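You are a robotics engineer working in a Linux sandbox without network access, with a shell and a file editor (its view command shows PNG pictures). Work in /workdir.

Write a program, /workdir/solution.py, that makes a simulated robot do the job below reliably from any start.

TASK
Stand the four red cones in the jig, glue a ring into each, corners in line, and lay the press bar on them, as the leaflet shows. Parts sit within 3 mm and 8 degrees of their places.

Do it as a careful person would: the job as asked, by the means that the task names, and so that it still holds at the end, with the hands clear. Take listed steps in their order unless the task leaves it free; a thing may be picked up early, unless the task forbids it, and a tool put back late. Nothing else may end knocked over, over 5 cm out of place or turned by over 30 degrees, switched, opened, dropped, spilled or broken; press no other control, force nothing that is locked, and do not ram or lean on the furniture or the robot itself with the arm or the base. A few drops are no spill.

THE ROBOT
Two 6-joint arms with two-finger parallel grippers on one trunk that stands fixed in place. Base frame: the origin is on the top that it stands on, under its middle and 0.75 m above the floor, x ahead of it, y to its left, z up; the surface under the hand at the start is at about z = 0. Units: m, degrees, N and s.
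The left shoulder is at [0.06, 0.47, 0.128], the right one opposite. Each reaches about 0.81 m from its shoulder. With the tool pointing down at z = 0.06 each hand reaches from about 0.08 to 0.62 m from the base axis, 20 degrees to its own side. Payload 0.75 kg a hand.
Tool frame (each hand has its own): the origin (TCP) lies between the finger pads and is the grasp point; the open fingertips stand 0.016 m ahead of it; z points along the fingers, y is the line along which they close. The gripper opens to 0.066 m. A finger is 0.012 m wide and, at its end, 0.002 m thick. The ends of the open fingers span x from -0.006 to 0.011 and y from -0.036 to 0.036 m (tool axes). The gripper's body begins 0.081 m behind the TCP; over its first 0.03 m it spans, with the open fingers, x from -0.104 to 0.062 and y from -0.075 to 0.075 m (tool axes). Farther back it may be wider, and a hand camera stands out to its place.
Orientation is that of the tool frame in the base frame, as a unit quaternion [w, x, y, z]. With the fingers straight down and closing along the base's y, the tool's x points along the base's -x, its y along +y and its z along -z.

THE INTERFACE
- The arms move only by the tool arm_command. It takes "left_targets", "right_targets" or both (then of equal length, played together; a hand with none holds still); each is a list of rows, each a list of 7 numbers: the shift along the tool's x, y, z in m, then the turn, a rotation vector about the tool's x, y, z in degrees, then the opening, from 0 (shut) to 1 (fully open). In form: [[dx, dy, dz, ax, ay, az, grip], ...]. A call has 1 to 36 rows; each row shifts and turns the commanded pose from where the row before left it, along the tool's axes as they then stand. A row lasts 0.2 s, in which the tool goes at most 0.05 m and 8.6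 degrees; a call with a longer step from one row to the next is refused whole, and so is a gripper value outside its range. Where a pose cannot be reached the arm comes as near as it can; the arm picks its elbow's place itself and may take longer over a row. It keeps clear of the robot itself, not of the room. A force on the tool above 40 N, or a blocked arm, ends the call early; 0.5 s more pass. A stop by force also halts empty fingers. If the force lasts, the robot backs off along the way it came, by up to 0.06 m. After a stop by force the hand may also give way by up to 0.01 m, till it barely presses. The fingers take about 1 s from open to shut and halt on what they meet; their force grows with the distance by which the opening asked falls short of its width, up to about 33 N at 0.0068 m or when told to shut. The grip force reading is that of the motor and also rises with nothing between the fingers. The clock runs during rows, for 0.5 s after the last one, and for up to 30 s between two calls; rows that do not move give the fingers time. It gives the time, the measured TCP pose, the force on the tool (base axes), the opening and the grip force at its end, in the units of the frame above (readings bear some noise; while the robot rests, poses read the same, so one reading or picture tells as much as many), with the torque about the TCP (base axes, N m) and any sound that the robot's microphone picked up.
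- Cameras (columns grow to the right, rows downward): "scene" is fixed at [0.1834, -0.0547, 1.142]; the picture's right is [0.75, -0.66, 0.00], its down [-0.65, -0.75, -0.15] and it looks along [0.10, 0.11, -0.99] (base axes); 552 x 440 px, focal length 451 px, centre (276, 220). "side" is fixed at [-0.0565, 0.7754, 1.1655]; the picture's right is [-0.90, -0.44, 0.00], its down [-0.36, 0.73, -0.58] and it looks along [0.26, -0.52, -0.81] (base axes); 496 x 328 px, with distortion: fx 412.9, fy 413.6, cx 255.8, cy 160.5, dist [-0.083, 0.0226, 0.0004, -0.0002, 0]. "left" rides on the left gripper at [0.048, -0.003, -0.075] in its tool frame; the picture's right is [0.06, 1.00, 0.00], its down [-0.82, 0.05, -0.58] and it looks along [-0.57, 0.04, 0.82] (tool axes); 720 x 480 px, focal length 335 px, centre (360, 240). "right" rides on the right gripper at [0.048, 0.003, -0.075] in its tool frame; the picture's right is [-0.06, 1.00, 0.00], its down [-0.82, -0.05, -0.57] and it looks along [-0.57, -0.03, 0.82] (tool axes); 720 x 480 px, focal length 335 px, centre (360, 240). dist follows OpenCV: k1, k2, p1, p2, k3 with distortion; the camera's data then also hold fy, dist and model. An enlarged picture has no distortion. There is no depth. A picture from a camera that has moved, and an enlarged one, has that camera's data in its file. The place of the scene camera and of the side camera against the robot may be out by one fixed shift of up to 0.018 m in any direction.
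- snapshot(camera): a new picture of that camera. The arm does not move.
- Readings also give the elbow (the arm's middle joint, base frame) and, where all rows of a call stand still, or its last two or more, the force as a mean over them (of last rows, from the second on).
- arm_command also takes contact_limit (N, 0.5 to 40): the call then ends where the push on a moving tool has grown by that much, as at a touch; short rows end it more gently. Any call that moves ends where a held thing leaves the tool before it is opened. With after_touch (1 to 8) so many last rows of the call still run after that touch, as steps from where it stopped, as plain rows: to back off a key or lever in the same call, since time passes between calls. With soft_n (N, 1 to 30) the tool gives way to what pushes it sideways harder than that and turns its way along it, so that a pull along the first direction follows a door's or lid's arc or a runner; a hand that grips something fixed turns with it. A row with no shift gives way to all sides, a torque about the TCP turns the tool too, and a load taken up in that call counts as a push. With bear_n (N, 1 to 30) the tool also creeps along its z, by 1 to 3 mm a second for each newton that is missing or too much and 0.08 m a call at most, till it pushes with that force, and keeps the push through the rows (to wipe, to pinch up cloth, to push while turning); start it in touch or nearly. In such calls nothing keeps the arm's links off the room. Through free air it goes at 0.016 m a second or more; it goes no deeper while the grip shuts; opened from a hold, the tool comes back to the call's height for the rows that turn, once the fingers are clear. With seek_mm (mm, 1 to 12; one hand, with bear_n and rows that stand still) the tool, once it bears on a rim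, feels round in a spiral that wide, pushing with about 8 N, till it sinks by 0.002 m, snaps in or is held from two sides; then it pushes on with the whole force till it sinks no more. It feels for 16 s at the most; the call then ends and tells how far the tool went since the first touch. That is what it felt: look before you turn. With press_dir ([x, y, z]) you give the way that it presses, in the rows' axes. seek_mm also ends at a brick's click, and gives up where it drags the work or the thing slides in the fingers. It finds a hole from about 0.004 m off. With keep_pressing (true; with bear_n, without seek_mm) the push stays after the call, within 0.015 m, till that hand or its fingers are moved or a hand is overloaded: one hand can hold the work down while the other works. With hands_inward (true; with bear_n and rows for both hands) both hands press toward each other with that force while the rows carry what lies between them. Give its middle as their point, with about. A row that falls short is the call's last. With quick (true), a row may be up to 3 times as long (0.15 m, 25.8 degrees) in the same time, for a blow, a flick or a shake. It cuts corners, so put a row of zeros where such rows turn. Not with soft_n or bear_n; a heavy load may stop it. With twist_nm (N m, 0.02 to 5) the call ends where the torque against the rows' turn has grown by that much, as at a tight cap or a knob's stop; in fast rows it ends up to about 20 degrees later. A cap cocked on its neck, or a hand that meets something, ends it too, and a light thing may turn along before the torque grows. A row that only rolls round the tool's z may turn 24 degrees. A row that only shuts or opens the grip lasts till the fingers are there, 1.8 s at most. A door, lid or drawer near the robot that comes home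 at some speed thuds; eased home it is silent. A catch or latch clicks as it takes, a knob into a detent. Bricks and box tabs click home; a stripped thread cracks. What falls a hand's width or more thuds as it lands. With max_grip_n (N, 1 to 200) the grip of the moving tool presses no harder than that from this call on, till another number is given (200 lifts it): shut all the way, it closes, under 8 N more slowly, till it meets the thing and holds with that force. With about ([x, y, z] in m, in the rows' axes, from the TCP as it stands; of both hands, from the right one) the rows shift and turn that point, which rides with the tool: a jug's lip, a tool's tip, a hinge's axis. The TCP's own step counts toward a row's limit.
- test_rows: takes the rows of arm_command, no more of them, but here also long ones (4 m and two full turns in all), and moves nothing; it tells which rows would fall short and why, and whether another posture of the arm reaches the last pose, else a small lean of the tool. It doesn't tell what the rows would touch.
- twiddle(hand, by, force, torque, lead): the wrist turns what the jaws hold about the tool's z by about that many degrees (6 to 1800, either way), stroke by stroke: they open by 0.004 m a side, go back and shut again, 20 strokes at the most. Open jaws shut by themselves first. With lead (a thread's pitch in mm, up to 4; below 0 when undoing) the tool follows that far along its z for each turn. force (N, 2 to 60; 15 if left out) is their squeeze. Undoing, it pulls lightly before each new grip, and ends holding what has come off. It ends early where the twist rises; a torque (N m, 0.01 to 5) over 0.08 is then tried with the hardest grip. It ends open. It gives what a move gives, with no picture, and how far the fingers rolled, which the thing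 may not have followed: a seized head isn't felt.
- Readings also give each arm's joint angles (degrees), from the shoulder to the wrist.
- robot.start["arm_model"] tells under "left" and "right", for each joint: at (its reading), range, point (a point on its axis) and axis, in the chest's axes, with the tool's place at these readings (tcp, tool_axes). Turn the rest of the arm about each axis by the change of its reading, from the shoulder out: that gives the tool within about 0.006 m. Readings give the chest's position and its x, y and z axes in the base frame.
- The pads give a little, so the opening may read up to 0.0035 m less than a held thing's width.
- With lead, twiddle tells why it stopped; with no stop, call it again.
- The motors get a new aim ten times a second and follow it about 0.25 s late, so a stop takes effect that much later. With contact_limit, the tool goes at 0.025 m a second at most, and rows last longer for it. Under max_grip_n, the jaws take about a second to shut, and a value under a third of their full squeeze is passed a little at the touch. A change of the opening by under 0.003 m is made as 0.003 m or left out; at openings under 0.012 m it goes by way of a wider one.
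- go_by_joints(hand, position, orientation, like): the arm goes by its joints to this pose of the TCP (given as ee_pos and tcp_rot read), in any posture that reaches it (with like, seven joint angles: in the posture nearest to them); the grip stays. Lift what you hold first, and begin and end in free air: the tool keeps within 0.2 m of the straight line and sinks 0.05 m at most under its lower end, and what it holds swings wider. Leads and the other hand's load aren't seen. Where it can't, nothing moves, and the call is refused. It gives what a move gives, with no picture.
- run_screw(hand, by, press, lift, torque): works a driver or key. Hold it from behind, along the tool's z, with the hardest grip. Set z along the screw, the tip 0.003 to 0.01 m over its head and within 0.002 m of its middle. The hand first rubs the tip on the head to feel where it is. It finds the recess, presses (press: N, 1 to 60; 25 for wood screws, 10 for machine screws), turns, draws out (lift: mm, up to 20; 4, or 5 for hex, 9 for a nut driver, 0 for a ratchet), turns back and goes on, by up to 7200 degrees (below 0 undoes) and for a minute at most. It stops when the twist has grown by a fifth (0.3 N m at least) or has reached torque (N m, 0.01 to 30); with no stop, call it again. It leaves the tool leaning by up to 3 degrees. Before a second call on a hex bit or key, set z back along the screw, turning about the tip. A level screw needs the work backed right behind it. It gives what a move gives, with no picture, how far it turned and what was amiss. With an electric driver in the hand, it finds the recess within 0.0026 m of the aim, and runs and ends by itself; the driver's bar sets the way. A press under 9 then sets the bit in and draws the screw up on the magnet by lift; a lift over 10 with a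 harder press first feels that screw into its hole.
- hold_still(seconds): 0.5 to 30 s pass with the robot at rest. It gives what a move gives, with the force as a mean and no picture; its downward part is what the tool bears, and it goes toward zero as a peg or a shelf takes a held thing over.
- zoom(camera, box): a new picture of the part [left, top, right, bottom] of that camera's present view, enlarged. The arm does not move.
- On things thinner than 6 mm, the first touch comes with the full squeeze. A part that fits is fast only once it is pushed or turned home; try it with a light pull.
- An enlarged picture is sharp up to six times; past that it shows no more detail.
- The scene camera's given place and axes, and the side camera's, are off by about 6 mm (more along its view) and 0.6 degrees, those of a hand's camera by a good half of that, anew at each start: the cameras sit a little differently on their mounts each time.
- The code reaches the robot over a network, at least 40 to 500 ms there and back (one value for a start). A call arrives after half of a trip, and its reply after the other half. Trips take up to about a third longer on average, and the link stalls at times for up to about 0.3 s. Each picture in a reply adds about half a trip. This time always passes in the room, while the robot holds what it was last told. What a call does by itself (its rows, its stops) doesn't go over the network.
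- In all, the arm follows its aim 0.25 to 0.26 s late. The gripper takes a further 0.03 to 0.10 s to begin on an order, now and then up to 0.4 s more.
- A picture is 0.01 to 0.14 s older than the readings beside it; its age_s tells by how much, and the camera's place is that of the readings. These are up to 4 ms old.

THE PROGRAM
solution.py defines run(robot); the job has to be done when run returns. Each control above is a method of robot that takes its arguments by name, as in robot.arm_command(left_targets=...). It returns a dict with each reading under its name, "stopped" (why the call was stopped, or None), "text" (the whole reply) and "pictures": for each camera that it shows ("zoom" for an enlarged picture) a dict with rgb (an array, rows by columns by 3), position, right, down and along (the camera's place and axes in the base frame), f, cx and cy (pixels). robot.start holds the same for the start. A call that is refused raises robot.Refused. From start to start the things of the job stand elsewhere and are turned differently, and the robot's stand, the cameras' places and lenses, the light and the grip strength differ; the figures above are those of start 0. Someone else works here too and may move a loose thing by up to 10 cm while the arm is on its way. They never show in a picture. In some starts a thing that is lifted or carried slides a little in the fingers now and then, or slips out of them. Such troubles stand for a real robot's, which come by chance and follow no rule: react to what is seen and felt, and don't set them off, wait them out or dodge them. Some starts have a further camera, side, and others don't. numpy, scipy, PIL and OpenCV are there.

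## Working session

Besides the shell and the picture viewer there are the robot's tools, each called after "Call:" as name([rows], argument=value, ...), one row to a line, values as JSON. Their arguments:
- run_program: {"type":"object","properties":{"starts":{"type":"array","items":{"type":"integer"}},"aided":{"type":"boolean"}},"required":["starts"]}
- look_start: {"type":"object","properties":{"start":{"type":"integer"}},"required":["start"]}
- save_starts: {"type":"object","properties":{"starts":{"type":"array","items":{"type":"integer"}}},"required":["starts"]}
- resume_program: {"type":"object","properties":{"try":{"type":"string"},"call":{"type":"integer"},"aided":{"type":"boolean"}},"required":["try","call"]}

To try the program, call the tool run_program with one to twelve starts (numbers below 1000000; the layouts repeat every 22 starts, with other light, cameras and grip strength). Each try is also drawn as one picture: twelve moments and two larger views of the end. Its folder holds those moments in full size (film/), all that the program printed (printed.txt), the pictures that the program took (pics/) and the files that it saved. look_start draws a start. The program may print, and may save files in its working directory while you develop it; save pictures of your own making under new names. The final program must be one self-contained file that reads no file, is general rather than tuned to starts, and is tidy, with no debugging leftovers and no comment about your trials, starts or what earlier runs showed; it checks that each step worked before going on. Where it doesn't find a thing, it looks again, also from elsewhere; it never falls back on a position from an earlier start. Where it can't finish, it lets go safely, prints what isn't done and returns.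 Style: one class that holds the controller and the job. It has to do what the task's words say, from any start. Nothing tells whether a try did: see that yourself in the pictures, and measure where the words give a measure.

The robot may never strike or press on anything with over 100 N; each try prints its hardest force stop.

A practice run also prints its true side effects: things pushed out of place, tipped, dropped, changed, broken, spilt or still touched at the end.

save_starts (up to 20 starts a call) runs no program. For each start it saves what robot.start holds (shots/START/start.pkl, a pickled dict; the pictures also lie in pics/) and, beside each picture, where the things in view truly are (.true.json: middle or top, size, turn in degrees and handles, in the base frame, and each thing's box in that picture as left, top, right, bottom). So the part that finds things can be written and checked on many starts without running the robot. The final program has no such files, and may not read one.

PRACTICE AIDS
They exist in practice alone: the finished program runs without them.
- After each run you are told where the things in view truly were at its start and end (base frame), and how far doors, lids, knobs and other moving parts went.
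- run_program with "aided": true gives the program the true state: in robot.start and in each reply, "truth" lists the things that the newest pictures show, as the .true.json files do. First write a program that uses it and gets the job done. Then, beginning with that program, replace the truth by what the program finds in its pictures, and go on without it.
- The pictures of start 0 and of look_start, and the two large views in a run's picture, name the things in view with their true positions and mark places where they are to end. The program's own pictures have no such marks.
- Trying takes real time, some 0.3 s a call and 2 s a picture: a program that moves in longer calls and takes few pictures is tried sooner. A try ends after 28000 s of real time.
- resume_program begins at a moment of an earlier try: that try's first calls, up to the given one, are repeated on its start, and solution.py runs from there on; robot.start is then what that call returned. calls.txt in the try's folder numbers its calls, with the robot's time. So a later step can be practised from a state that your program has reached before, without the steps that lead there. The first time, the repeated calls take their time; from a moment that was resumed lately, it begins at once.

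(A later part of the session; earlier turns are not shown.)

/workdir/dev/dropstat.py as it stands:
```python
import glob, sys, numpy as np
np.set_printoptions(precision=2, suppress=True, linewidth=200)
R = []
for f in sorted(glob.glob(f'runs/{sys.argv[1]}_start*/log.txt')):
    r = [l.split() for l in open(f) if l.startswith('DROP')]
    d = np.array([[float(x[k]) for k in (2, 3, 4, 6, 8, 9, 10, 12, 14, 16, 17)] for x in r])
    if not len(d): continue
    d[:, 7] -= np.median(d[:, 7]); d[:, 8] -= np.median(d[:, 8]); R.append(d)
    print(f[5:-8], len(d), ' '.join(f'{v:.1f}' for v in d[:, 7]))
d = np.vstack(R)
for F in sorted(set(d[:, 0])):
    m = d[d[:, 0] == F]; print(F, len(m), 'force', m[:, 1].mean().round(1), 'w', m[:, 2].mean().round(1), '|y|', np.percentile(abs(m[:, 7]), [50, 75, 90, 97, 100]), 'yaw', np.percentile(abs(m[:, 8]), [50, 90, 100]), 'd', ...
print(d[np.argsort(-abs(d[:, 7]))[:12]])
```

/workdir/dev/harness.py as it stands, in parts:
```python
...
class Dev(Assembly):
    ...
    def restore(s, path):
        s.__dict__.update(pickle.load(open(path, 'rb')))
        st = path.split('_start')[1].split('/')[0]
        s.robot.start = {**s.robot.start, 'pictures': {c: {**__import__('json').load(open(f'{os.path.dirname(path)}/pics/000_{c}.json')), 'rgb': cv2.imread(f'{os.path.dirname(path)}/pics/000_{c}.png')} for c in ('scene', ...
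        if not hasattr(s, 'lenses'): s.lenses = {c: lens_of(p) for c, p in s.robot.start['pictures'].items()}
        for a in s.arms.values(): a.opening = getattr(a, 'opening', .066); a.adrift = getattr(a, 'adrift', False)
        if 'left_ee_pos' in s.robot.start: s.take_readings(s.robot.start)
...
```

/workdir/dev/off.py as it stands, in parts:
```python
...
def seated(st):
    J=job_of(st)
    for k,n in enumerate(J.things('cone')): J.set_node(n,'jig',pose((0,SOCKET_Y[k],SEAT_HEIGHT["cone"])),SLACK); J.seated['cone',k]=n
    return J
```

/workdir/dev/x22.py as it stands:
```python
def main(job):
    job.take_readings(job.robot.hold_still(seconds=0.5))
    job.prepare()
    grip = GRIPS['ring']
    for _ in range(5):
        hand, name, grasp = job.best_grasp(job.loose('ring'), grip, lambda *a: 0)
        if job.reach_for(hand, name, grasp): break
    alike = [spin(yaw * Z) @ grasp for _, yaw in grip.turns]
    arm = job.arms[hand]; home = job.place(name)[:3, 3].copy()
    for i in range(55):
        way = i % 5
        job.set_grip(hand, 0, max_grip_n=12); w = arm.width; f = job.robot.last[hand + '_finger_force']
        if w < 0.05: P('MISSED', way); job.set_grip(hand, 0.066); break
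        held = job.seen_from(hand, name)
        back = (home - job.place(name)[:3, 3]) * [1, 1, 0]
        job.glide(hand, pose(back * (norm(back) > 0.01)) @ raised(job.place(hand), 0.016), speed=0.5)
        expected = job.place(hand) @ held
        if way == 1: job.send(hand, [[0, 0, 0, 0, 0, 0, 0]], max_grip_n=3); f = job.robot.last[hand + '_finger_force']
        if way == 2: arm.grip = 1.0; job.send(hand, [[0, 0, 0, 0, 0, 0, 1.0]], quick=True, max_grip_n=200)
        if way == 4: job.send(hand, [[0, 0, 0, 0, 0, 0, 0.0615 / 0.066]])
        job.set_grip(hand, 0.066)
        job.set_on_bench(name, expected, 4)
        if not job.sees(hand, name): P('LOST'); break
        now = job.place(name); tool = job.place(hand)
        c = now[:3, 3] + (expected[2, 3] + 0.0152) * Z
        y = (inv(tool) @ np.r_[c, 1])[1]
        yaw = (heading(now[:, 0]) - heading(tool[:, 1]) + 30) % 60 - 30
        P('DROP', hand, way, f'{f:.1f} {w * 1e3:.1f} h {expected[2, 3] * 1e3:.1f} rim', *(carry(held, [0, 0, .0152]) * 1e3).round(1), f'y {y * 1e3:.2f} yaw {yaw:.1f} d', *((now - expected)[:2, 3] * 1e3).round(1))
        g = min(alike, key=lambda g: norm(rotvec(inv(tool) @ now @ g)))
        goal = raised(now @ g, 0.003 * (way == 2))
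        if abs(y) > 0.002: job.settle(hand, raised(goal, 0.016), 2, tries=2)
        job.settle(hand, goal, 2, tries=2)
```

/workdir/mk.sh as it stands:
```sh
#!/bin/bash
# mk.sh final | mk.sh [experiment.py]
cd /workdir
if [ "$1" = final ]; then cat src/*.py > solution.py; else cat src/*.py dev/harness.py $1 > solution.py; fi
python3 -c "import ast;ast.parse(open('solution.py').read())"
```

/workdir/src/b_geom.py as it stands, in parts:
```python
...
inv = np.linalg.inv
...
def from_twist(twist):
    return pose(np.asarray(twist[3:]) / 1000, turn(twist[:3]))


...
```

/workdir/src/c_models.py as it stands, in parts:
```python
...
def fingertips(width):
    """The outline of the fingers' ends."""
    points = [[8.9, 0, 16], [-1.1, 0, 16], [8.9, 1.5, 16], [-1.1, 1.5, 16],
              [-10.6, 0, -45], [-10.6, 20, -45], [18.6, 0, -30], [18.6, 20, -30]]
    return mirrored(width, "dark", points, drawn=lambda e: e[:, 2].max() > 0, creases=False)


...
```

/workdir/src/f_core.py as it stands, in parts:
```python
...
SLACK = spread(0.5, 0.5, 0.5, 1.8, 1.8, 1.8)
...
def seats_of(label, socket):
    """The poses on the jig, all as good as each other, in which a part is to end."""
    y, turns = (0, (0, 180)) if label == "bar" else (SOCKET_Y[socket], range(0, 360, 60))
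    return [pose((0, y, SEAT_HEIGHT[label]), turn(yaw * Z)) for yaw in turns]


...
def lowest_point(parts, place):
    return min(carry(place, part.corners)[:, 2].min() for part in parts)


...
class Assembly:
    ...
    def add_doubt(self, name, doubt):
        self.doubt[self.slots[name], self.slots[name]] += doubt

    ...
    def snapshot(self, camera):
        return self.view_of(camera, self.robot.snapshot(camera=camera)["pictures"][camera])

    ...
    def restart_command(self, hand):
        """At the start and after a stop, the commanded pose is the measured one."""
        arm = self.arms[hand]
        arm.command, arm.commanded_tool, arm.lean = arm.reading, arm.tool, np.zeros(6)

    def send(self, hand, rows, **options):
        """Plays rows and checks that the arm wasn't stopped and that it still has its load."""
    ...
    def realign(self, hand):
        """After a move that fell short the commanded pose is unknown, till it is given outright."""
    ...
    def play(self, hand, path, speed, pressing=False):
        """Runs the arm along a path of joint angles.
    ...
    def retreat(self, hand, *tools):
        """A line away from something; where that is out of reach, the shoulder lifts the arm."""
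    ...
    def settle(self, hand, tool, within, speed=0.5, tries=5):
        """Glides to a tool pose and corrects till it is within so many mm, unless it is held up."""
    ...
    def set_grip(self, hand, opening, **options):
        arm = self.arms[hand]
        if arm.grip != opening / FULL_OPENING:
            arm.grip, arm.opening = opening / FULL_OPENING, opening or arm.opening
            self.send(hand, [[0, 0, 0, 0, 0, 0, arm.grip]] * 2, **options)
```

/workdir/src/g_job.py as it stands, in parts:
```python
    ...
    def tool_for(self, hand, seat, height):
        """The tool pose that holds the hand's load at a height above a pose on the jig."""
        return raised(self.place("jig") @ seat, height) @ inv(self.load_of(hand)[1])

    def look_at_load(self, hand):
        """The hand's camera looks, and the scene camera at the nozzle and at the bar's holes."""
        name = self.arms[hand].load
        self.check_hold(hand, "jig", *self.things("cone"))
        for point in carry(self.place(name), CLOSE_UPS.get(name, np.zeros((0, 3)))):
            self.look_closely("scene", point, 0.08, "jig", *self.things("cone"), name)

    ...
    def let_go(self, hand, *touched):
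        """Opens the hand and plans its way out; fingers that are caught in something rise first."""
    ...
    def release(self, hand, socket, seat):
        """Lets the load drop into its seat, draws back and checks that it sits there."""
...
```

Call:
run_program(starts=[94,68,93,55,73,90,66,74])

```text
start 94: the program ran to its end; ended at 486 s after 370 calls; force stops 0; side effects: none; picture: runs/076_start94/film.png
truly, at the start (base frame, m): red cone middle [0.27, 0.234, 0.018], turned 95.0 degrees; cream ring middle [0.082, -0.274, 0.008], turned -137.0 degrees; red cone middle [0.27, 0.346, 0.018], turned 86.0 degrees; cream ring middle [0.525, -0.454, 0.008], turned 98.0 degrees; red cone middle [0.4, 0.236, 0.018], turned 84.0 degrees; cream ring middle [0.346, -0.396, 0.008], turned 36.0 degrees; red cone middle [0.4, 0.344, 0.018], turned 93.0 degrees; cream ring middle [0.182, -0.186, 0.008], turned -79.0 degrees; press bar middle [0.428, -0.056, 0.024], turned -94.0 degrees; brown roof middle [0.323, 0.706, 0.05], turned -60.0 degrees; gel glue bottle middle [0.538, -0.293, 0.054], turned -105.0 degrees; grey battlement middle [0.228, 0.725, 0.029], turned -90.0 degrees
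truly, at the end (base frame, m): red cone middle [0.27, 0.234, 0.018], turned 95.0 degrees; cream ring middle [0.082, -0.274, 0.008], turned -137.0 degrees; red cone middle [0.27, 0.346, 0.018], turned 86.0 degrees; cream ring middle [0.525, -0.454, 0.008], turned 98.0 degrees; red cone middle [0.4, 0.236, 0.018], turned 84.0 degrees; cream ring middle [0.345, -0.396, 0.008], turned 43.0 degrees; red cone middle [0.4, 0.344, 0.018], turned 93.0 degrees; cream ring middle [0.182, -0.186, 0.008], turned -79.0 degrees; press bar middle [0.428, -0.056, 0.024], turned -94.0 degrees; gel glue bottle middle [0.538, -0.293, 0.054], turned -105.0 degrees; brown roof middle [0.323, 0.706, 0.05], turned -60.0 degrees; grey battlement middle [0.228, 0.725, 0.029], turned -90.0 degrees

start 68: the program ran to its end; ended at 385 s after 362 calls; force stops 0; side effects: none; picture: runs/076_start68/film.png
truly, at the start (base frame, m): red cone middle [0.27, 0.284, 0.018], turned 95.0 degrees; cream ring middle [0.206, -0.421, 0.008], turned 2.0 degrees; red cone middle [0.27, 0.396, 0.018], turned 86.0 degrees; cream ring middle [0.283, -0.504, 0.008], turned 176.0 degrees; red cone middle [0.4, 0.286, 0.018], turned 84.0 degrees; cream ring middle [0.14, -0.294, 0.008], turned -39.0 degrees; red cone middle [0.4, 0.394, 0.018], turned 93.0 degrees; cream ring middle [0.308, -0.352, 0.008], turned -145.0 degrees; press bar middle [0.404, -0.023, 0.024], turned 90.0 degrees; gel glue bottle middle [0.435, -0.333, 0.054], turned -107.0 degrees; brown roof middle [0.323, 0.756, 0.05], turned -60.0 degrees
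truly, at the end (base frame, m): red cone middle [0.27, 0.284, 0.018], turned 95.0 degrees; cream ring middle [0.206, -0.421, 0.008], turned 2.0 degrees; red cone middle [0.27, 0.396, 0.018], turned 86.0 degrees; cream ring middle [0.276, -0.512, 0.008], turned -174.0 degrees; red cone middle [0.4, 0.286, 0.018], turned 84.0 degrees; cream ring middle [0.14, -0.294, 0.008], turned -39.0 degrees; red cone middle [0.4, 0.394, 0.018], turned 93.0 degrees; cream ring middle [0.308, -0.352, 0.008], turned -145.0 degrees; press bar middle [0.404, -0.023, 0.024], turned 90.0 degrees; gel glue bottle middle [0.435, -0.333, 0.054], turned -107.0 degrees

start 93: the program ran to its end; ended at 422 s after 375 calls; force stops 0; side effects: none; picture: runs/076_start93/film.png
truly, at the start (base frame, m): red cone middle [0.27, 0.284, 0.018], turned 95.0 degrees; cream ring middle [0.442, -0.372, 0.008], turned -110.0 degrees; red cone middle [0.27, 0.396, 0.018], turned 86.0 degrees; cream ring middle [0.137, -0.335, 0.008], turned 98.0 degrees; red cone middle [0.4, 0.286, 0.018], turned 84.0 degrees; cream ring middle [0.255, -0.361, 0.008], turned -62.0 degrees; red cone middle [0.4, 0.394, 0.018], turned 93.0 degrees; cream ring middle [0.35, -0.548, 0.008], turned -20.0 degrees; press bar middle [0.421, -0.013, 0.024], turned -90.0 degrees; gel glue bottle middle [0.4, -0.274, 0.054], turned -92.0 degrees
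truly, at the end (base frame, m): red cone middle [0.27, 0.284, 0.018], turned 95.0 degrees; cream ring middle [0.442, -0.372, 0.008], turned -110.0 degrees; red cone middle [0.27, 0.396, 0.018], turned 86.0 degrees; cream ring middle [0.137, -0.335, 0.008], turned 98.0 degrees; red cone middle [0.4, 0.286, 0.018], turned 84.0 degrees; cream ring middle [0.255, -0.361, 0.008], turned -62.0 degrees; red cone middle [0.4, 0.394, 0.018], turned 93.0 degrees; cream ring middle [0.337, -0.549, 0.008], turned -7.0 degrees; press bar middle [0.421, -0.013, 0.024], turned -90.0 degrees; gel glue bottle middle [0.4, -0.274, 0.054], turned -92.0 degrees

start 55: the program ran to its end; ended at 485 s after 368 calls; force stops 0; side effects: none; picture: runs/076_start55/film.png
truly, at the start (base frame, m): red cone middle [0.27, 0.284, 0.018], turned 95.0 degrees; cream ring middle [0.175, 0.004, 0.008], turned -75.0 degrees; red cone middle [0.27, 0.396, 0.018], turned 86.0 degrees; cream ring middle [0.283, -0.444, 0.008], turned 128.0 degrees; red cone middle [0.4, 0.286, 0.018], turned 84.0 degrees; cream ring middle [0.434, -0.365, 0.008], turned 8.0 degrees; red cone middle [0.4, 0.394, 0.018], turned 93.0 degrees; cream ring middle [0.228, -0.336, 0.008], turned 105.0 degrees; press bar middle [0.398, -0.008, 0.024], turned -96.0 degrees; gel glue bottle middle [0.356, -0.274, 0.054], turned -108.0 degrees
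truly, at the end (base frame, m): red cone middle [0.27, 0.284, 0.018], turned 95.0 degrees; cream ring middle [0.175, 0.004, 0.008], turned -75.0 degrees; red cone middle [0.27, 0.396, 0.018], turned 86.0 degrees; cream ring middle [0.283, -0.444, 0.008], turned 128.0 degrees; red cone middle [0.4, 0.286, 0.018], turned 84.0 degrees; cream ring middle [0.431, -0.369, 0.008], turned 13.0 degrees; red cone middle [0.4, 0.394, 0.018], turned 93.0 degrees; cream ring middle [0.228, -0.336, 0.008], turned 105.0 degrees; press bar middle [0.398, -0.008, 0.024], turned -96.0 degrees; gel glue bottle middle [0.356, -0.274, 0.054], turned -108.0 degrees; leaflet middle [0.594, 0.008, 0.133], turned -89.0 degrees

start 73: the program ran to its end; ended at 373 s after 366 calls; force stops 0; side effects: none; picture: runs/076_start73/film.png
truly, at the start (base frame, m): red cone middle [0.22, 0.284, 0.018], turned 95.0 degrees; cream ring middle [0.48, -0.334, 0.008], turned -136.0 degrees; red cone middle [0.22, 0.396, 0.018], turned 86.0 degrees; cream ring middle [0.364, -0.354, 0.008], turned 49.0 degrees; red cone middle [0.35, 0.286, 0.018], turned 84.0 degrees; cream ring middle [0.163, -0.356, 0.008], turned -71.0 degrees; red cone middle [0.35, 0.394, 0.018], turned 93.0 degrees; cream ring middle [0.081, -0.122, 0.008], turned 34.0 degrees; press bar middle [0.347, -0.03, 0.024], turned -87.0 degrees; gel glue bottle middle [0.466, -0.22, 0.054], turned -53.0 degrees; leaflet middle [0.555, 0.04, 0.133], turned -89.0 degrees
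truly, at the end (base frame, m): red cone middle [0.22, 0.284, 0.018], turned 95.0 degrees; cream ring middle [0.48, -0.334, 0.008], turned -136.0 degrees; red cone middle [0.22, 0.396, 0.018], turned 86.0 degrees; cream ring middle [0.36, -0.361, 0.008], turned 50.0 degrees; red cone middle [0.35, 0.286, 0.018], turned 84.0 degrees; cream ring middle [0.163, -0.356, 0.008], turned -71.0 degrees; red cone middle [0.35, 0.394, 0.018], turned 93.0 degrees; cream ring middle [0.081, -0.122, 0.008], turned 34.0 degrees; press bar middle [0.347, -0.03, 0.024], turned -87.0 degrees; gel glue bottle middle [0.466, -0.22, 0.054], turned -53.0 degrees; leaflet middle [0.555, 0.04, 0.133], turned -89.0 degrees

start 90: the program ran to its end; ended at 496 s after 363 calls; force stops 0; side effects: none; picture: runs/076_start90/film.png
truly, at the start (base frame, m): red cone middle [0.27, 0.284, 0.018], turned 95.0 degrees; cream ring middle [0.206, -0.421, 0.008], turned 2.0 degrees; red cone middle [0.27, 0.396, 0.018], turned 86.0 degrees; cream ring middle [0.283, -0.504, 0.008], turned 176.0 degrees; red cone middle [0.4, 0.286, 0.018], turned 84.0 degrees; cream ring middle [0.14, -0.294, 0.008], turned -39.0 degrees; red cone middle [0.4, 0.394, 0.018], turned 93.0 degrees; cream ring middle [0.308, -0.352, 0.008], turned -145.0 degrees; press bar middle [0.404, -0.023, 0.024], turned 90.0 degrees; gel glue bottle middle [0.435, -0.333, 0.054], turned -107.0 degrees; brown roof middle [0.323, 0.756, 0.05], turned -60.0 degrees
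truly, at the end (base frame, m): red cone middle [0.27, 0.284, 0.018], turned 95.0 degrees; cream ring middle [0.206, -0.421, 0.008], turned 2.0 degrees; red cone middle [0.27, 0.396, 0.018], turned 86.0 degrees; cream ring middle [0.276, -0.508, 0.008], turned -177.0 degrees; red cone middle [0.4, 0.286, 0.018], turned 84.0 degrees; cream ring middle [0.14, -0.294, 0.008], turned -39.0 degrees; red cone middle [0.4, 0.394, 0.018], turned 93.0 degrees; cream ring middle [0.308, -0.352, 0.008], turned -145.0 degrees; press bar middle [0.404, -0.023, 0.024], turned 90.0 degrees; gel glue bottle middle [0.435, -0.333, 0.054], turned -107.0 degrees

start 66: the program ran to its end; ended at 462 s after 379 calls; force stops 0; side effects: none; picture: runs/076_start66/film.png
truly, at the start (base frame, m): red cone middle [0.27, 0.284, 0.018], turned 95.0 degrees; cream ring middle [0.182, -0.262, 0.008], turned 92.0 degrees; red cone middle [0.27, 0.396, 0.018], turned 86.0 degrees; cream ring middle [0.185, -0.372, 0.008], turned -83.0 degrees; red cone middle [0.4, 0.286, 0.018], turned 84.0 degrees; cream ring middle [0.506, -0.364, 0.008], turned 15.0 degrees; red cone middle [0.4, 0.394, 0.018], turned 93.0 degrees; cream ring middle [0.386, -0.395, 0.008], turned 18.0 degrees; press bar middle [0.405, -0.015, 0.024], turned -93.0 degrees; gel glue bottle middle [0.354, -0.291, 0.054], turned -110.0 degrees
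truly, at the end (base frame, m): red cone middle [0.27, 0.284, 0.018], turned 95.0 degrees; cream ring middle [0.182, -0.262, 0.008], turned 92.0 degrees; red cone middle [0.27, 0.396, 0.018], turned 86.0 degrees; cream ring middle [0.185, -0.372, 0.008], turned -83.0 degrees; red cone middle [0.4, 0.286, 0.018], turned 84.0 degrees; cream ring middle [0.506, -0.364, 0.008], turned 15.0 degrees; red cone middle [0.4, 0.394, 0.018], turned 93.0 degrees; cream ring middle [0.382, -0.397, 0.008], turned 26.0 degrees; press bar middle [0.405, -0.015, 0.024], turned -93.0 degrees; gel glue bottle middle [0.354, -0.291, 0.054], turned -110.0 degrees; leaflet middle [0.595, -0.067, 0.133], turned -93.0 degrees

start 74: the program ran to its end; ended at 404 s after 354 calls; force stops 0; side effects: none; picture: runs/076_start74/film.png
truly, at the start (base frame, m): red cone middle [0.27, 0.284, 0.018], turned 95.0 degrees; cream ring middle [0.05, -0.282, 0.008], turned 156.0 degrees; red cone middle [0.27, 0.396, 0.018], turned 86.0 degrees; cream ring middle [0.186, -0.378, 0.008], turned 74.0 degrees; red cone middle [0.4, 0.286, 0.018], turned 84.0 degrees; cream ring middle [0.083, -0.131, 0.008], turned 151.0 degrees; red cone middle [0.4, 0.394, 0.018], turned 93.0 degrees; cream ring middle [0.522, -0.343, 0.008], turned 0.0 degrees; press bar middle [0.409, -0.02, 0.024], turned -99.0 degrees; gel glue bottle middle [0.364, -0.342, 0.054], turned -78.0 degrees
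truly, at the end (base frame, m): red cone middle [0.27, 0.284, 0.018], turned 95.0 degrees; cream ring middle [0.05, -0.282, 0.008], turned 156.0 degrees; red cone middle [0.27, 0.396, 0.018], turned 86.0 degrees; cream ring middle [0.187, -0.381, 0.008], turned 68.0 degrees; red cone middle [0.4, 0.286, 0.018], turned 84.0 degrees; cream ring middle [0.083, -0.131, 0.008], turned 151.0 degrees; red cone middle [0.4, 0.394, 0.018], turned 93.0 degrees; cream ring middle [0.522, -0.343, 0.008], turned 0.0 degrees; press bar middle [0.409, -0.02, 0.024], turned -99.0 degrees; gel glue bottle middle [0.364, -0.342, 0.054], turned -78.0 degrees
```

```bash
cd /workdir && python3 dev/dropstat.py 076; grep -h -e MISSED -e LOST runs/076*/log.txt
```

```text
076_start55 55 -0.0 0.1 0.1 -0.2 -1.5 -0.1 -0.1 -0.1 -0.0 -0.1 -0.1 -0.4 0.0 0.1 -0.2 -0.1 -0.1 -0.8 -1.5 0.0 0.1 -0.2 -2.9 0.1 -3.0 -0.1 0.1 0.1 0.8 0.3 0.9 -0.9 -0.0 -0.9 0.0 -0.1 0.1 0.3 0.0 -0.5 0.1 2.2 0.2 -0.9 0.1 0.2 2.9 0.6 0.1 0.2 1.1 0.3 -7.3 0.2 -2.0
076_start66 55 -0.6 0.2 -1.3 1.4 -0.4 -1.2 -1.7 -0.2 -0.2 0.5 -0.3 0.9 1.0 0.6 -1.0 -2.1 0.2 -0.4 -0.1 -0.8 1.1 -0.3 0.0 0.0 0.6 0.1 2.0 0.0 0.0 -2.1 -1.1 -0.2 0.4 -0.0 -1.1 -5.3 0.4 0.3 -0.1 -0.8 0.1 -0.1 0.0 0.2 -0.7 1.5 0.0 -0.4 -1.1 -5.3 2.2 3.0 0.0 1.5 1.8
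076_start68 55 -0.7 0.9 0.0 0.6 -0.0 0.0 -0.0 -0.1 -0.1 0.1 -2.8 -0.0 0.0 0.1 -0.0 0.0 -0.1 -0.2 1.7 -0.1 0.8 0.3 -0.0 -0.0 0.2 -0.0 -0.0 0.7 0.0 -0.1 0.2 -0.0 0.0 3.5 -0.3 0.1 0.2 -0.0 -10.1 2.6 0.0 0.0 -4.6 -0.2 0.5 -1.2 -0.1 0.1 -0.0 -0.2 0.1 0.0 0.0 0.0 0.1
076_start73 55 1.8 0.3 -0.3 -0.7 0.3 1.4 -0.7 1.6 -1.8 -0.1 -0.6 -0.2 -0.3 0.5 0.3 -3.0 -0.6 0.0 -2.1 0.0 -0.5 -0.5 1.6 -0.9 1.2 0.1 -0.7 0.3 -0.5 -0.5 -0.5 0.3 0.8 0.1 -0.4 -1.1 1.4 0.1 0.0 0.3 0.4 0.3 -0.6 -0.3 0.4 0.3 0.2 0.5 -0.1 -0.1 10.5 -0.5 -0.6 -5.6 0.1
076_start74 55 -0.1 0.2 2.3 0.4 0.2 0.0 0.1 0.2 -0.1 -0.3 2.4 0.9 -0.1 -3.0 2.6 -0.1 0.4 -2.1 0.2 6.2 -0.2 0.5 0.0 -0.1 0.5 1.2 2.5 -0.0 -0.0 -0.0 -0.0 0.4 0.0 -8.2 -3.9 3.8 1.3 -0.6 0.1 0.5 -0.1 0.7 -0.4 1.2 -1.6 -4.4 0.2 3.8 0.7 -0.2 -3.9 -0.7 -1.0 -0.7 -0.2
076_start90 55 0.5 0.8 -0.2 -0.4 1.1 0.1 0.0 -1.0 0.6 -0.6 -0.2 -0.2 0.9 0.0 -0.5 -0.2 -0.8 -0.5 0.5 0.3 -0.5 -0.3 -0.1 0.2 -0.6 -2.1 -0.1 0.1 0.1 0.5 1.9 -0.0 3.9 1.2 0.8 0.8 7.8 0.5 0.8 -0.5 -0.3 -0.3 1.7 0.6 -0.6 0.5 -0.7 -0.3 -0.3 1.0 -0.3 0.9 -0.5 -0.5 0.3
076_start93 55 -0.5 -0.8 0.6 -0.1 -0.4 -4.2 0.8 0.4 0.3 -0.7 0.4 0.3 -3.5 -0.1 -1.5 -0.3 1.6 0.2 0.2 0.7 0.2 0.2 -3.2 0.3 -10.8 -0.2 -1.2 0.8 -0.6 -1.6 5.2 0.0 2.2 -0.0 -7.2 -1.6 -0.2 0.5 3.2 -0.3 0.1 -0.4 0.4 3.0 -0.2 3.6 0.8 -0.6 1.4 -0.6 -3.2 -0.4 0.7 0.0 0.3
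076_start94 55 0.1 -0.3 -0.6 0.1 -0.8 0.2 1.6 -0.0 -0.1 1.3 0.0 -1.0 -0.3 -2.2 -0.2 1.8 0.0 1.0 0.3 -0.2 -0.1 -2.0 1.0 -1.1 0.4 -0.7 -0.3 -0.1 -0.2 -1.2 0.2 0.2 -0.4 0.4 0.1 -0.3 0.1 0.1 -0.1 -0.3 -1.6 5.2 -0.4 0.3 0.5 0.2 0.3 0.5 0.0 1.0 0.0 -1.0 -1.0 -0.0 1.9
0.0 88 force 10.7 w 57.1 |y| [ 0.34  1.27  3.03  4.72 10.48] yaw [0.1 0.3 1.3] d [ 1.21  4.63 11.13]
1.0 88 force 3.9 w 57.1 |y| [0.29 0.82 1.6  2.94 7.75] yaw [0.2 0.6 5.1] d [1.11 3.2  8.8 ]
2.0 88 force 10.6 w 57.1 |y| [0.4  0.79 2.17 3.81 7.27] yaw [0.2 0.4 2.5] d [ 0.81  4.56 10.09]
3.0 88 force 10.7 w 57.1 |y| [ 0.28  0.85  1.86  4.3  10.08] yaw [0.1 0.6 1.2] d [0.98 3.83 9.3 ]
4.0 88 force 10.6 w 57.1 |y| [ 0.47  1.    2.01  5.62 10.84] yaw [0.2 0.5 6.1] d [ 0.92  3.49 12.47]
[[  4.    11.7   57.    15.2    5.3    1.     8.7  -10.84   0.    -8.3   -9.3 ]
 [  0.    12.8   57.    15.8    5.6   -0.4    8.4   10.48  -0.2  -11.     1.7 ]
 [  3.    10.4   57.1   16.9    4.6   -0.4   11.7  -10.08   0.2    4.2   -8.3 ]
 [  3.    11.3   57.1   16.4    4.5   -0.1   12.6   -8.24   0.     1.7   -7.  ]
 [  1.     4.3   57.2   14.1    4.1   -0.    10.3    7.75   0.4    2.7    6.4 ]
 [  2.    11.4   57.1   15.5    2.9    0.4    8.3   -7.27  -0.3    1.7   -6.8 ]
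 [  4.    12.3   57.    15.6    5.4   -0.5    9.9   -7.16   0.    -4.4   -6.  ]
 [  4.    10.7   57.1   16.1    4.    -0.3    9.7    6.16  -0.    -3.7    4.4 ]
 [  3.    12.5   57.    15.7    3.2   -0.8   11.6   -5.58   0.3    1.6   -4.5 ]
 [  0.     9.6   57.1   15.     2.3    0.4   10.7   -5.29   0.9    0.2   -5.6 ]
 [  4.     9.4   57.1   16.4    4.7   -1.5    8.7   -5.28  -0.5    4.5   -1.7 ]
 [  0.    11.9   57.    17.     3.3    0.5    7.9    5.22   0.4   -2.8    4.5 ]]
```

```bash
cd /workdir && cat > dev/x23.py <<'EOF'
def full(job, t, y=-0.03):
    R = job.robot; job.snapshot('right')
    print(t, [(x['centre'], x['yaw'], x['tilt']) for x in R.truth if ('cone' in x['name'] or 'ring' in x['name']) and abs(x['centre'][1] - y) < .03], job.arms['right'].width)
def main(job):
    H = [float(x) for x in open('/workdir/dev/h.txt').read().split()]
    k = len([d for d in os.listdir('/workdir/runs') if d.endswith('start94') and int(d[:3]) > 76]) - 1
    job.restore('/workdir/runs/060_start94/cp_207_pick.pkl')
    h = 'right'; a = job.arms[h]
    job.restart_command(h); job.realign(h); job.add_doubt(h, SLACK)
    seat = seats_of('ring', 2)[1]
    job.look_at_load(h)
    job.settle(h, job.tool_for(h, seat, H[k]), 1.2, 0.3, tries=3)
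    full(job, f'held {H[k]}')
    job.set_grip(h, 0.066); full(job, 'open')
    job.release(h, 2, seat) if 0 else None
    job.let_go(h, 'ring 2', job.seated['cone', 2])
    job.play(h, job.retreat(h, *a.way_out), 0.5)
    full(job, 'out')
EOF
echo 0.0075 0.0055 0.004 0.0025 0.0075 0.0055 > dev/h.txt; ./mk.sh dev/x23.py
```

```text
(no output)
```

Call:
resume_program(try="060_start94", call=213, aided=true)

```text
start 94: the program ran to its end; ended at 457 s after 8 calls; force stops 0; side effects: none; picture: runs/077_start94/film.png
truly, at the start (base frame, m): red cone middle [0.27, 0.234, 0.018], turned 95.0 degrees; cream ring middle [0.082, -0.274, 0.008], turned -137.0 degrees; red cone middle [0.27, 0.346, 0.018], turned 86.0 degrees; cream ring middle [0.525, -0.454, 0.008], turned 98.0 degrees; red cone middle [0.4, 0.236, 0.018], turned 84.0 degrees; cream ring middle [0.346, -0.396, 0.008], turned 36.0 degrees; red cone middle [0.4, 0.344, 0.018], turned 93.0 degrees; cream ring middle [0.182, -0.186, 0.008], turned -79.0 degrees; press bar middle [0.428, -0.056, 0.024], turned -94.0 degrees; brown roof middle [0.323, 0.706, 0.05], turned -60.0 degrees; gel glue bottle middle [0.538, -0.293, 0.054], turned -105.0 degrees; grey battlement middle [0.228, 0.725, 0.029], turned -90.0 degrees
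truly, at the end (base frame, m): red cone middle [0.283, -0.03, 0.067], turned -30.0 degrees; cream ring middle [0.082, -0.274, 0.008], turned -137.0 degrees; red cone middle [0.283, -0.13, 0.067], turned -30.0 degrees; cream ring middle [0.283, 0.071, 0.109], turned 150.0 degrees; red cone middle [0.283, 0.07, 0.067], turned 90.0 degrees; cream ring middle [0.283, -0.03, 0.109], turned 90.0 degrees; red cone middle [0.283, -0.23, 0.067], turned 31.0 degrees; cream ring middle [0.182, -0.186, 0.008], turned -79.0 degrees; press bar middle [0.428, -0.056, 0.024], turned -94.0 degrees; leaflet middle [0.607, -0.019, 0.133], turned -95.0 degrees; gel glue bottle middle [0.542, -0.292, 0.054], turned -109.0 degrees; brown roof middle [0.323, 0.706, 0.05], turned -60.0 degrees; grey battlement middle [0.228, 0.725, 0.029], turned -90.0 degrees
held 0.0075 [([0.283, -0.03, 0.067], -30.0, 0), ([0.283, -0.03, 0.116], 90.0, 1)] 0.0571
open [([0.283, -0.03, 0.067], -30.0, 1), ([0.284, -0.031, 0.109], 90.0, 1)] 0.0657
out [([0.283, -0.03, 0.067], -30.0, 0), ([0.283, -0.03, 0.109], 90.0, 0)] 0.066
```

Call:
resume_program(try="060_start94", call=213, aided=true)

```text
start 94: the program ran to its end; ended at 499 s after 22 calls; force stops 0; side effects: jig cone is still touched; picture: runs/078_start94/film.png
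truly, at the start (base frame, m): red cone middle [0.27, 0.234, 0.018], turned 95.0 degrees; cream ring middle [0.082, -0.274, 0.008], turned -137.0 degrees; red cone middle [0.27, 0.346, 0.018], turned 86.0 degrees; cream ring middle [0.525, -0.454, 0.008], turned 98.0 degrees; red cone middle [0.4, 0.236, 0.018], turned 84.0 degrees; cream ring middle [0.346, -0.396, 0.008], turned 36.0 degrees; red cone middle [0.4, 0.344, 0.018], turned 93.0 degrees; cream ring middle [0.182, -0.186, 0.008], turned -79.0 degrees; press bar middle [0.428, -0.056, 0.024], turned -94.0 degrees; brown roof middle [0.323, 0.706, 0.05], turned -60.0 degrees; gel glue bottle middle [0.538, -0.293, 0.054], turned -105.0 degrees; grey battlement middle [0.228, 0.725, 0.029], turned -90.0 degrees
truly, at the end (base frame, m): red cone middle [0.282, -0.047, 0.115], turned -30.0 degrees; cream ring middle [0.082, -0.274, 0.008], turned -137.0 degrees; red cone middle [0.283, -0.13, 0.067], turned -30.0 degrees; cream ring middle [0.283, 0.071, 0.109], turned 150.0 degrees; red cone middle [0.283, 0.07, 0.067], turned 90.0 degrees; cream ring middle [0.283, -0.046, 0.157], turned 90.0 degrees; red cone middle [0.283, -0.23, 0.067], turned 31.0 degrees; cream ring middle [0.182, -0.186, 0.008], turned -79.0 degrees; press bar middle [0.428, -0.056, 0.024], turned -94.0 degrees; leaflet middle [0.607, -0.019, 0.133], turned -95.0 degrees; gel glue bottle middle [0.542, -0.292, 0.054], turned -109.0 degrees; brown roof middle [0.323, 0.706, 0.05], turned -60.0 degrees; grey battlement middle [0.228, 0.725, 0.029], turned -90.0 degrees
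held 0.0055 [([0.283, -0.03, 0.067], -30.0, 0), ([0.284, -0.03, 0.115], 90.0, 0)] 0.0569
open [([0.283, -0.03, 0.067], -30.0, 1), ([0.284, -0.029, 0.109], 90.0, 1)] 0.0578
out [([0.282, -0.047, 0.115], -30.0, 2), ([0.283, -0.046, 0.156], 90.0, 2)] 0.0582
```

Call:
resume_program(try="060_start94", call=213, aided=true)

```text
start 94: the program ran to its end; ended at 499 s after 22 calls; force stops 0; side effects: jig cone is still touched; picture: runs/079_start94/film.png
truly, at the start (base frame, m): red cone middle [0.27, 0.234, 0.018], turned 95.0 degrees; cream ring middle [0.082, -0.274, 0.008], turned -137.0 degrees; red cone middle [0.27, 0.346, 0.018], turned 86.0 degrees; cream ring middle [0.525, -0.454, 0.008], turned 98.0 degrees; red cone middle [0.4, 0.236, 0.018], turned 84.0 degrees; cream ring middle [0.346, -0.396, 0.008], turned 36.0 degrees; red cone middle [0.4, 0.344, 0.018], turned 93.0 degrees; cream ring middle [0.182, -0.186, 0.008], turned -79.0 degrees; press bar middle [0.428, -0.056, 0.024], turned -94.0 degrees; brown roof middle [0.323, 0.706, 0.05], turned -60.0 degrees; gel glue bottle middle [0.538, -0.293, 0.054], turned -105.0 degrees; grey battlement middle [0.228, 0.725, 0.029], turned -90.0 degrees
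truly, at the end (base frame, m): red cone middle [0.283, -0.046, 0.111], turned -29.0 degrees; cream ring middle [0.082, -0.274, 0.008], turned -137.0 degrees; red cone middle [0.283, -0.13, 0.067], turned -30.0 degrees; cream ring middle [0.283, 0.071, 0.109], turned 150.0 degrees; red cone middle [0.283, 0.07, 0.067], turned 90.0 degrees; cream ring middle [0.283, -0.046, 0.152], turned 91.0 degrees; red cone middle [0.283, -0.23, 0.067], turned 31.0 degrees; cream ring middle [0.182, -0.186, 0.008], turned -79.0 degrees; press bar middle [0.428, -0.056, 0.024], turned -94.0 degrees; leaflet middle [0.607, -0.019, 0.133], turned -95.0 degrees; gel glue bottle middle [0.542, -0.292, 0.054], turned -109.0 degrees; brown roof middle [0.323, 0.706, 0.05], turned -60.0 degrees; grey battlement middle [0.228, 0.725, 0.029], turned -90.0 degrees
held 0.004 [([0.283, -0.03, 0.067], -30.0, 1), ([0.283, -0.029, 0.115], 90.0, 0)] 0.0569
open [([0.283, -0.029, 0.067], -30.0, 1), ([0.283, -0.029, 0.109], 90.0, 1)] 0.0582
out [([0.283, -0.046, 0.111], -29.0, 1), ([0.283, -0.046, 0.152], 91.0, 1)] 0.0584
```

```bash
cd /workdir && cat > dev/landstat3.py <<'EOF'
import glob, re, sys, numpy as np
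exec(''.join(open(f'src/{n}.py').read() for n in ('a_head', 'b_geom', 'c_models', 'd_vision', 'e_arm', 'f_core')))
rows = []
def nums(s): return [float(x) for x in re.findall(r'-?\d+\.?\d*(?:e-?\d+)?', s)]
for f in sorted(glob.glob('runs/0*_start*/log.txt')):
    if not int(sys.argv[1]) <= int(f[5:8]) <= int(sys.argv[2]): continue
    at = loc = None; armed = False; n = 0
    for l in open(f):
        if ' AT ring' in l:
            b = re.findall(r'\[([^\]]*)\]', l); at = nums(b[1]), nums(b[2]); n += 1
        if ' fit ' in l and ' ring ' in l and 'local [' in l and not armed:
            v = nums(l.split('local')[1].split(']')[0])
            if v[5] < 60: loc = v; n = 0
        if 'AGE' in l and 'needed 0' in l: armed = True; age = float(l.split()[4])
        if 'grip' in l and armed:
            armed = False; w = nums(l.split('}')[1])[0]
            bite = 16 - 1e3 * lowest_point(fingertips(.057), inv(from_twist(np.array(loc))))
            rows.append((f[5:-8], bite, at[0][2], at[0][2] - bite, at[0][2] - max(bite, 7) - 3, w * 1e3, n, age))
d = np.array([r[1:] for r in rows]); np.set_printoptions(precision=1, suppress=True, linewidth=200)
print(len(d), 'bite h clear err w tries age'); print(np.percentile(d, [0, 2, 10, 50, 90, 98, 100], axis=0))
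for k in np.argsort(d[:, 2])[:12]: print(rows[k][0], d[k])
print()
for k in np.argsort(d[:, 4])[:8]: print(rows[k][0], d[k])
EOF
python3 dev/landstat3.py 44 60; grep -n "" runs/078_start94/log.txt | grep -e grip -e ' r q' | cut -c1-200 | tail -20
```

```text
287 bite h clear err w tries age
[[  -0.6 -101.  -109.1 -112.1   64.9    1.    29.2]
 [   1.4    4.     1.    -6.    65.5    1.    31.4]
 [   4.6    8.2    1.5   -1.9   65.8    1.    32.6]
 [   7.3   10.2    3.    -0.3   66.     1.    36.9]
 [   8.8   12.3    5.2    1.    66.     2.    43.9]
 [   9.9   16.     8.9    5.2   66.1    2.    49.5]
 [  12.1   20.5   12.     9.    66.1    3.    54.5]]
058_start84 [   8.1 -101.  -109.1 -112.1   66.     2.    54.5]
056_start58 [   7.3  -99.5 -106.8 -109.8   66.     3.    53.1]
060_start92 [ 8.5  9.1  0.6 -2.4 66.   2.  32.6]
060_start91 [ 7.3  8.2  0.9 -2.1 66.   2.  33.8]
058_start81 [ 7.5  8.5  0.9 -2.1 65.9  2.  36.8]
044_start39 [ 7.7  8.7  0.9 -2.1 66.   2.  32.1]
060_start96 [ 7.2  8.2  1.  -2.  65.9  2.  36.6]
057_start59 [ 7.2  8.2  1.  -2.  66.   2.  40.6]
044_start30 [ 1.5  2.5  1.  -7.5 66.   2.  31.9]
044_start30 [ 6.   7.   1.  -3.  66.   2.  35.7]
060_start87 [ 7.5  8.5  1.  -2.  66.1  2.  39. ]
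056_start55 [ 6.8  8.   1.1 -2.  66.   2.  37.8]

060_start94 [ 7.3 16.   8.7  5.7 64.9  2.  43.1]
060_start94 [ 7.8 16.   8.2  5.2 65.4  2.  47.3]
060_start94 [ 6.5 15.1  8.6  5.1 65.4  2.  48. ]
058_start84 [ 8.8 11.5  2.7 -0.3 65.5  1.  43.4]
060_start103 [ 8.1 10.6  2.5 -0.5 65.5  1.  35.8]
044_start32 [ 6.4  8.3  1.9 -1.7 65.5  2.  36. ]
060_start94 [ 8.  16.8  8.8  5.8 65.5  2.  50.8]
046_start47 [ 7.3  9.9  2.6 -0.4 65.6  1.  39.6]
7:[3 452s] r q [ 60.  20.  81.   8.  66. -33.] dq [-0.1 -0.3  1.1  0.3 -1.5 -0.4] e [-0.04 -0.25 -0.06  0.23  0.15 -0.11] flip [0 0 0 0 0 0] mm [-0.4 -0.   2.5] w 56.9
9:[4 454s] r q [ 60.  21.  81.   8.  66. -33.] dq [ 0.   0.2  0.1 -0.2 -0.2  0.1] e [-0.06 -0.24 -0.03  0.2   0.01 -0.13] flip [ 0  1  0 -1  0  1] mm [-0.   0.2  2.3] w 56.9
11:[5 455s] r q [ 60.  21.  81.   8.  66. -33.] dq [ 0.1  0.2  0.  -0.2 -0.   0.1] e [-0.08 -0.12 -0.11  0.09 -0.02 -0.04] flip [0 0 0 0 0 0] mm [0.7 0.3 1.7] w 56.9
14:[7 461s] grip right 0.066 {} 0.0578 0.0
16:[9 463s] grip right 0.054799999999999995 {} 0.0577 9.6
17:[10 464s] r q [ 60.  21.  81.   8.  66. -33.] dq [ 0.  -0.1 -0.4 -0.   0.5  0.1] e [ 0.08  0.29  0.08 -0.19 -0.11  0.18] flip [ 0 -1 -1  0  1  0] mm [-0.  0. -3.] w 57.7
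18:[11 471s] grip right 0.066 {} 0.0578 0.1
19:[12 472s] grip right 0.054799999999999995 {} 0.0578 9.4
20:[13 473s] r q [ 60.  21.  81.   8.  66. -33.] dq [ 0.  -0.1 -0.4 -0.   0.5  0.1] e [-0.01  0.1   0.43  0.03 -0.52 -0.09] flip [0 0 0 0 0 0] mm [ 0.  -0.1 -3. ] w 57.7
21:[14 479s] grip right 0.066 {} 0.058 0.1
22:[15 481s] grip right 0.055 {} 0.0578 9.8
23:[16 482s] r q [ 60.  21.  80.   8.  67. -33.] dq [ 0.  -0.1 -0.4 -0.   0.5  0.1] e [-0.03  0.2   0.05 -0.04  0.01 -0.2 ] flip [0 0 0 0 0 0] mm [ 0.2 -0.4 -2. ] w 57.8
24:[17 488s] grip right 0.066 {} 0.0581 0.0
25:[18 489s] grip right 0.055099999999999996 {} 0.0578 9.9
26:[19 490s] r q [ 60.  21.  80.   8.  67. -33.] dq [-0.  -0.1 -0.4 -0.   0.5  0.1] e [-0.01  0.1   0.33  0.05 -0.31 -0.07] flip [0 0 0 0 0 0] mm [-0.2 -0.3 -2.5] w 57.8
27:[20 496s] grip right 0.066 {} 0.0582 0.0
28:[21 499s] r q [ 59.  18.  75.   7.  76. -33.] dq [-0.9 -3.6 -4.9 -0.2  8.5  0.2] e [-0.08  0.88  0.24  0.12  0.31 -0.38] flip [0 0 0 0 0 0] mm [-0.3 -1.  -9. ] w 58.2
```

```bash
cd /workdir && python3 - <<'EOF'
s = open('dev/x22.py').read()
a = s.index('        if way == 1:'); b = s.index('        job.set_grip(hand, 0.066)\n        job.set_on')
s = s[:a] + '''        if way == 1: job.send(hand, [[0, 0, 0, 0, 0, 0, 0]], max_grip_n=1); f = job.robot.last[hand + '_finger_force']
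        if way == 2: arm.grip = 1.0; job.send(hand, [[0, 0, 0, 0, 0, 0, g] for g in (0, 0, 0, 1.0, 1.0)], max_grip_n=2)
''' + s[b:]
s = s.replace('range(55)', 'range(60)').replace('i % 5', 'i % 3').replace('0.003 * (way == 2)', '0')
open('dev/x22.py', 'w').write(s)
EOF
./mk.sh dev/x22.py
```

```text
(no output)
```

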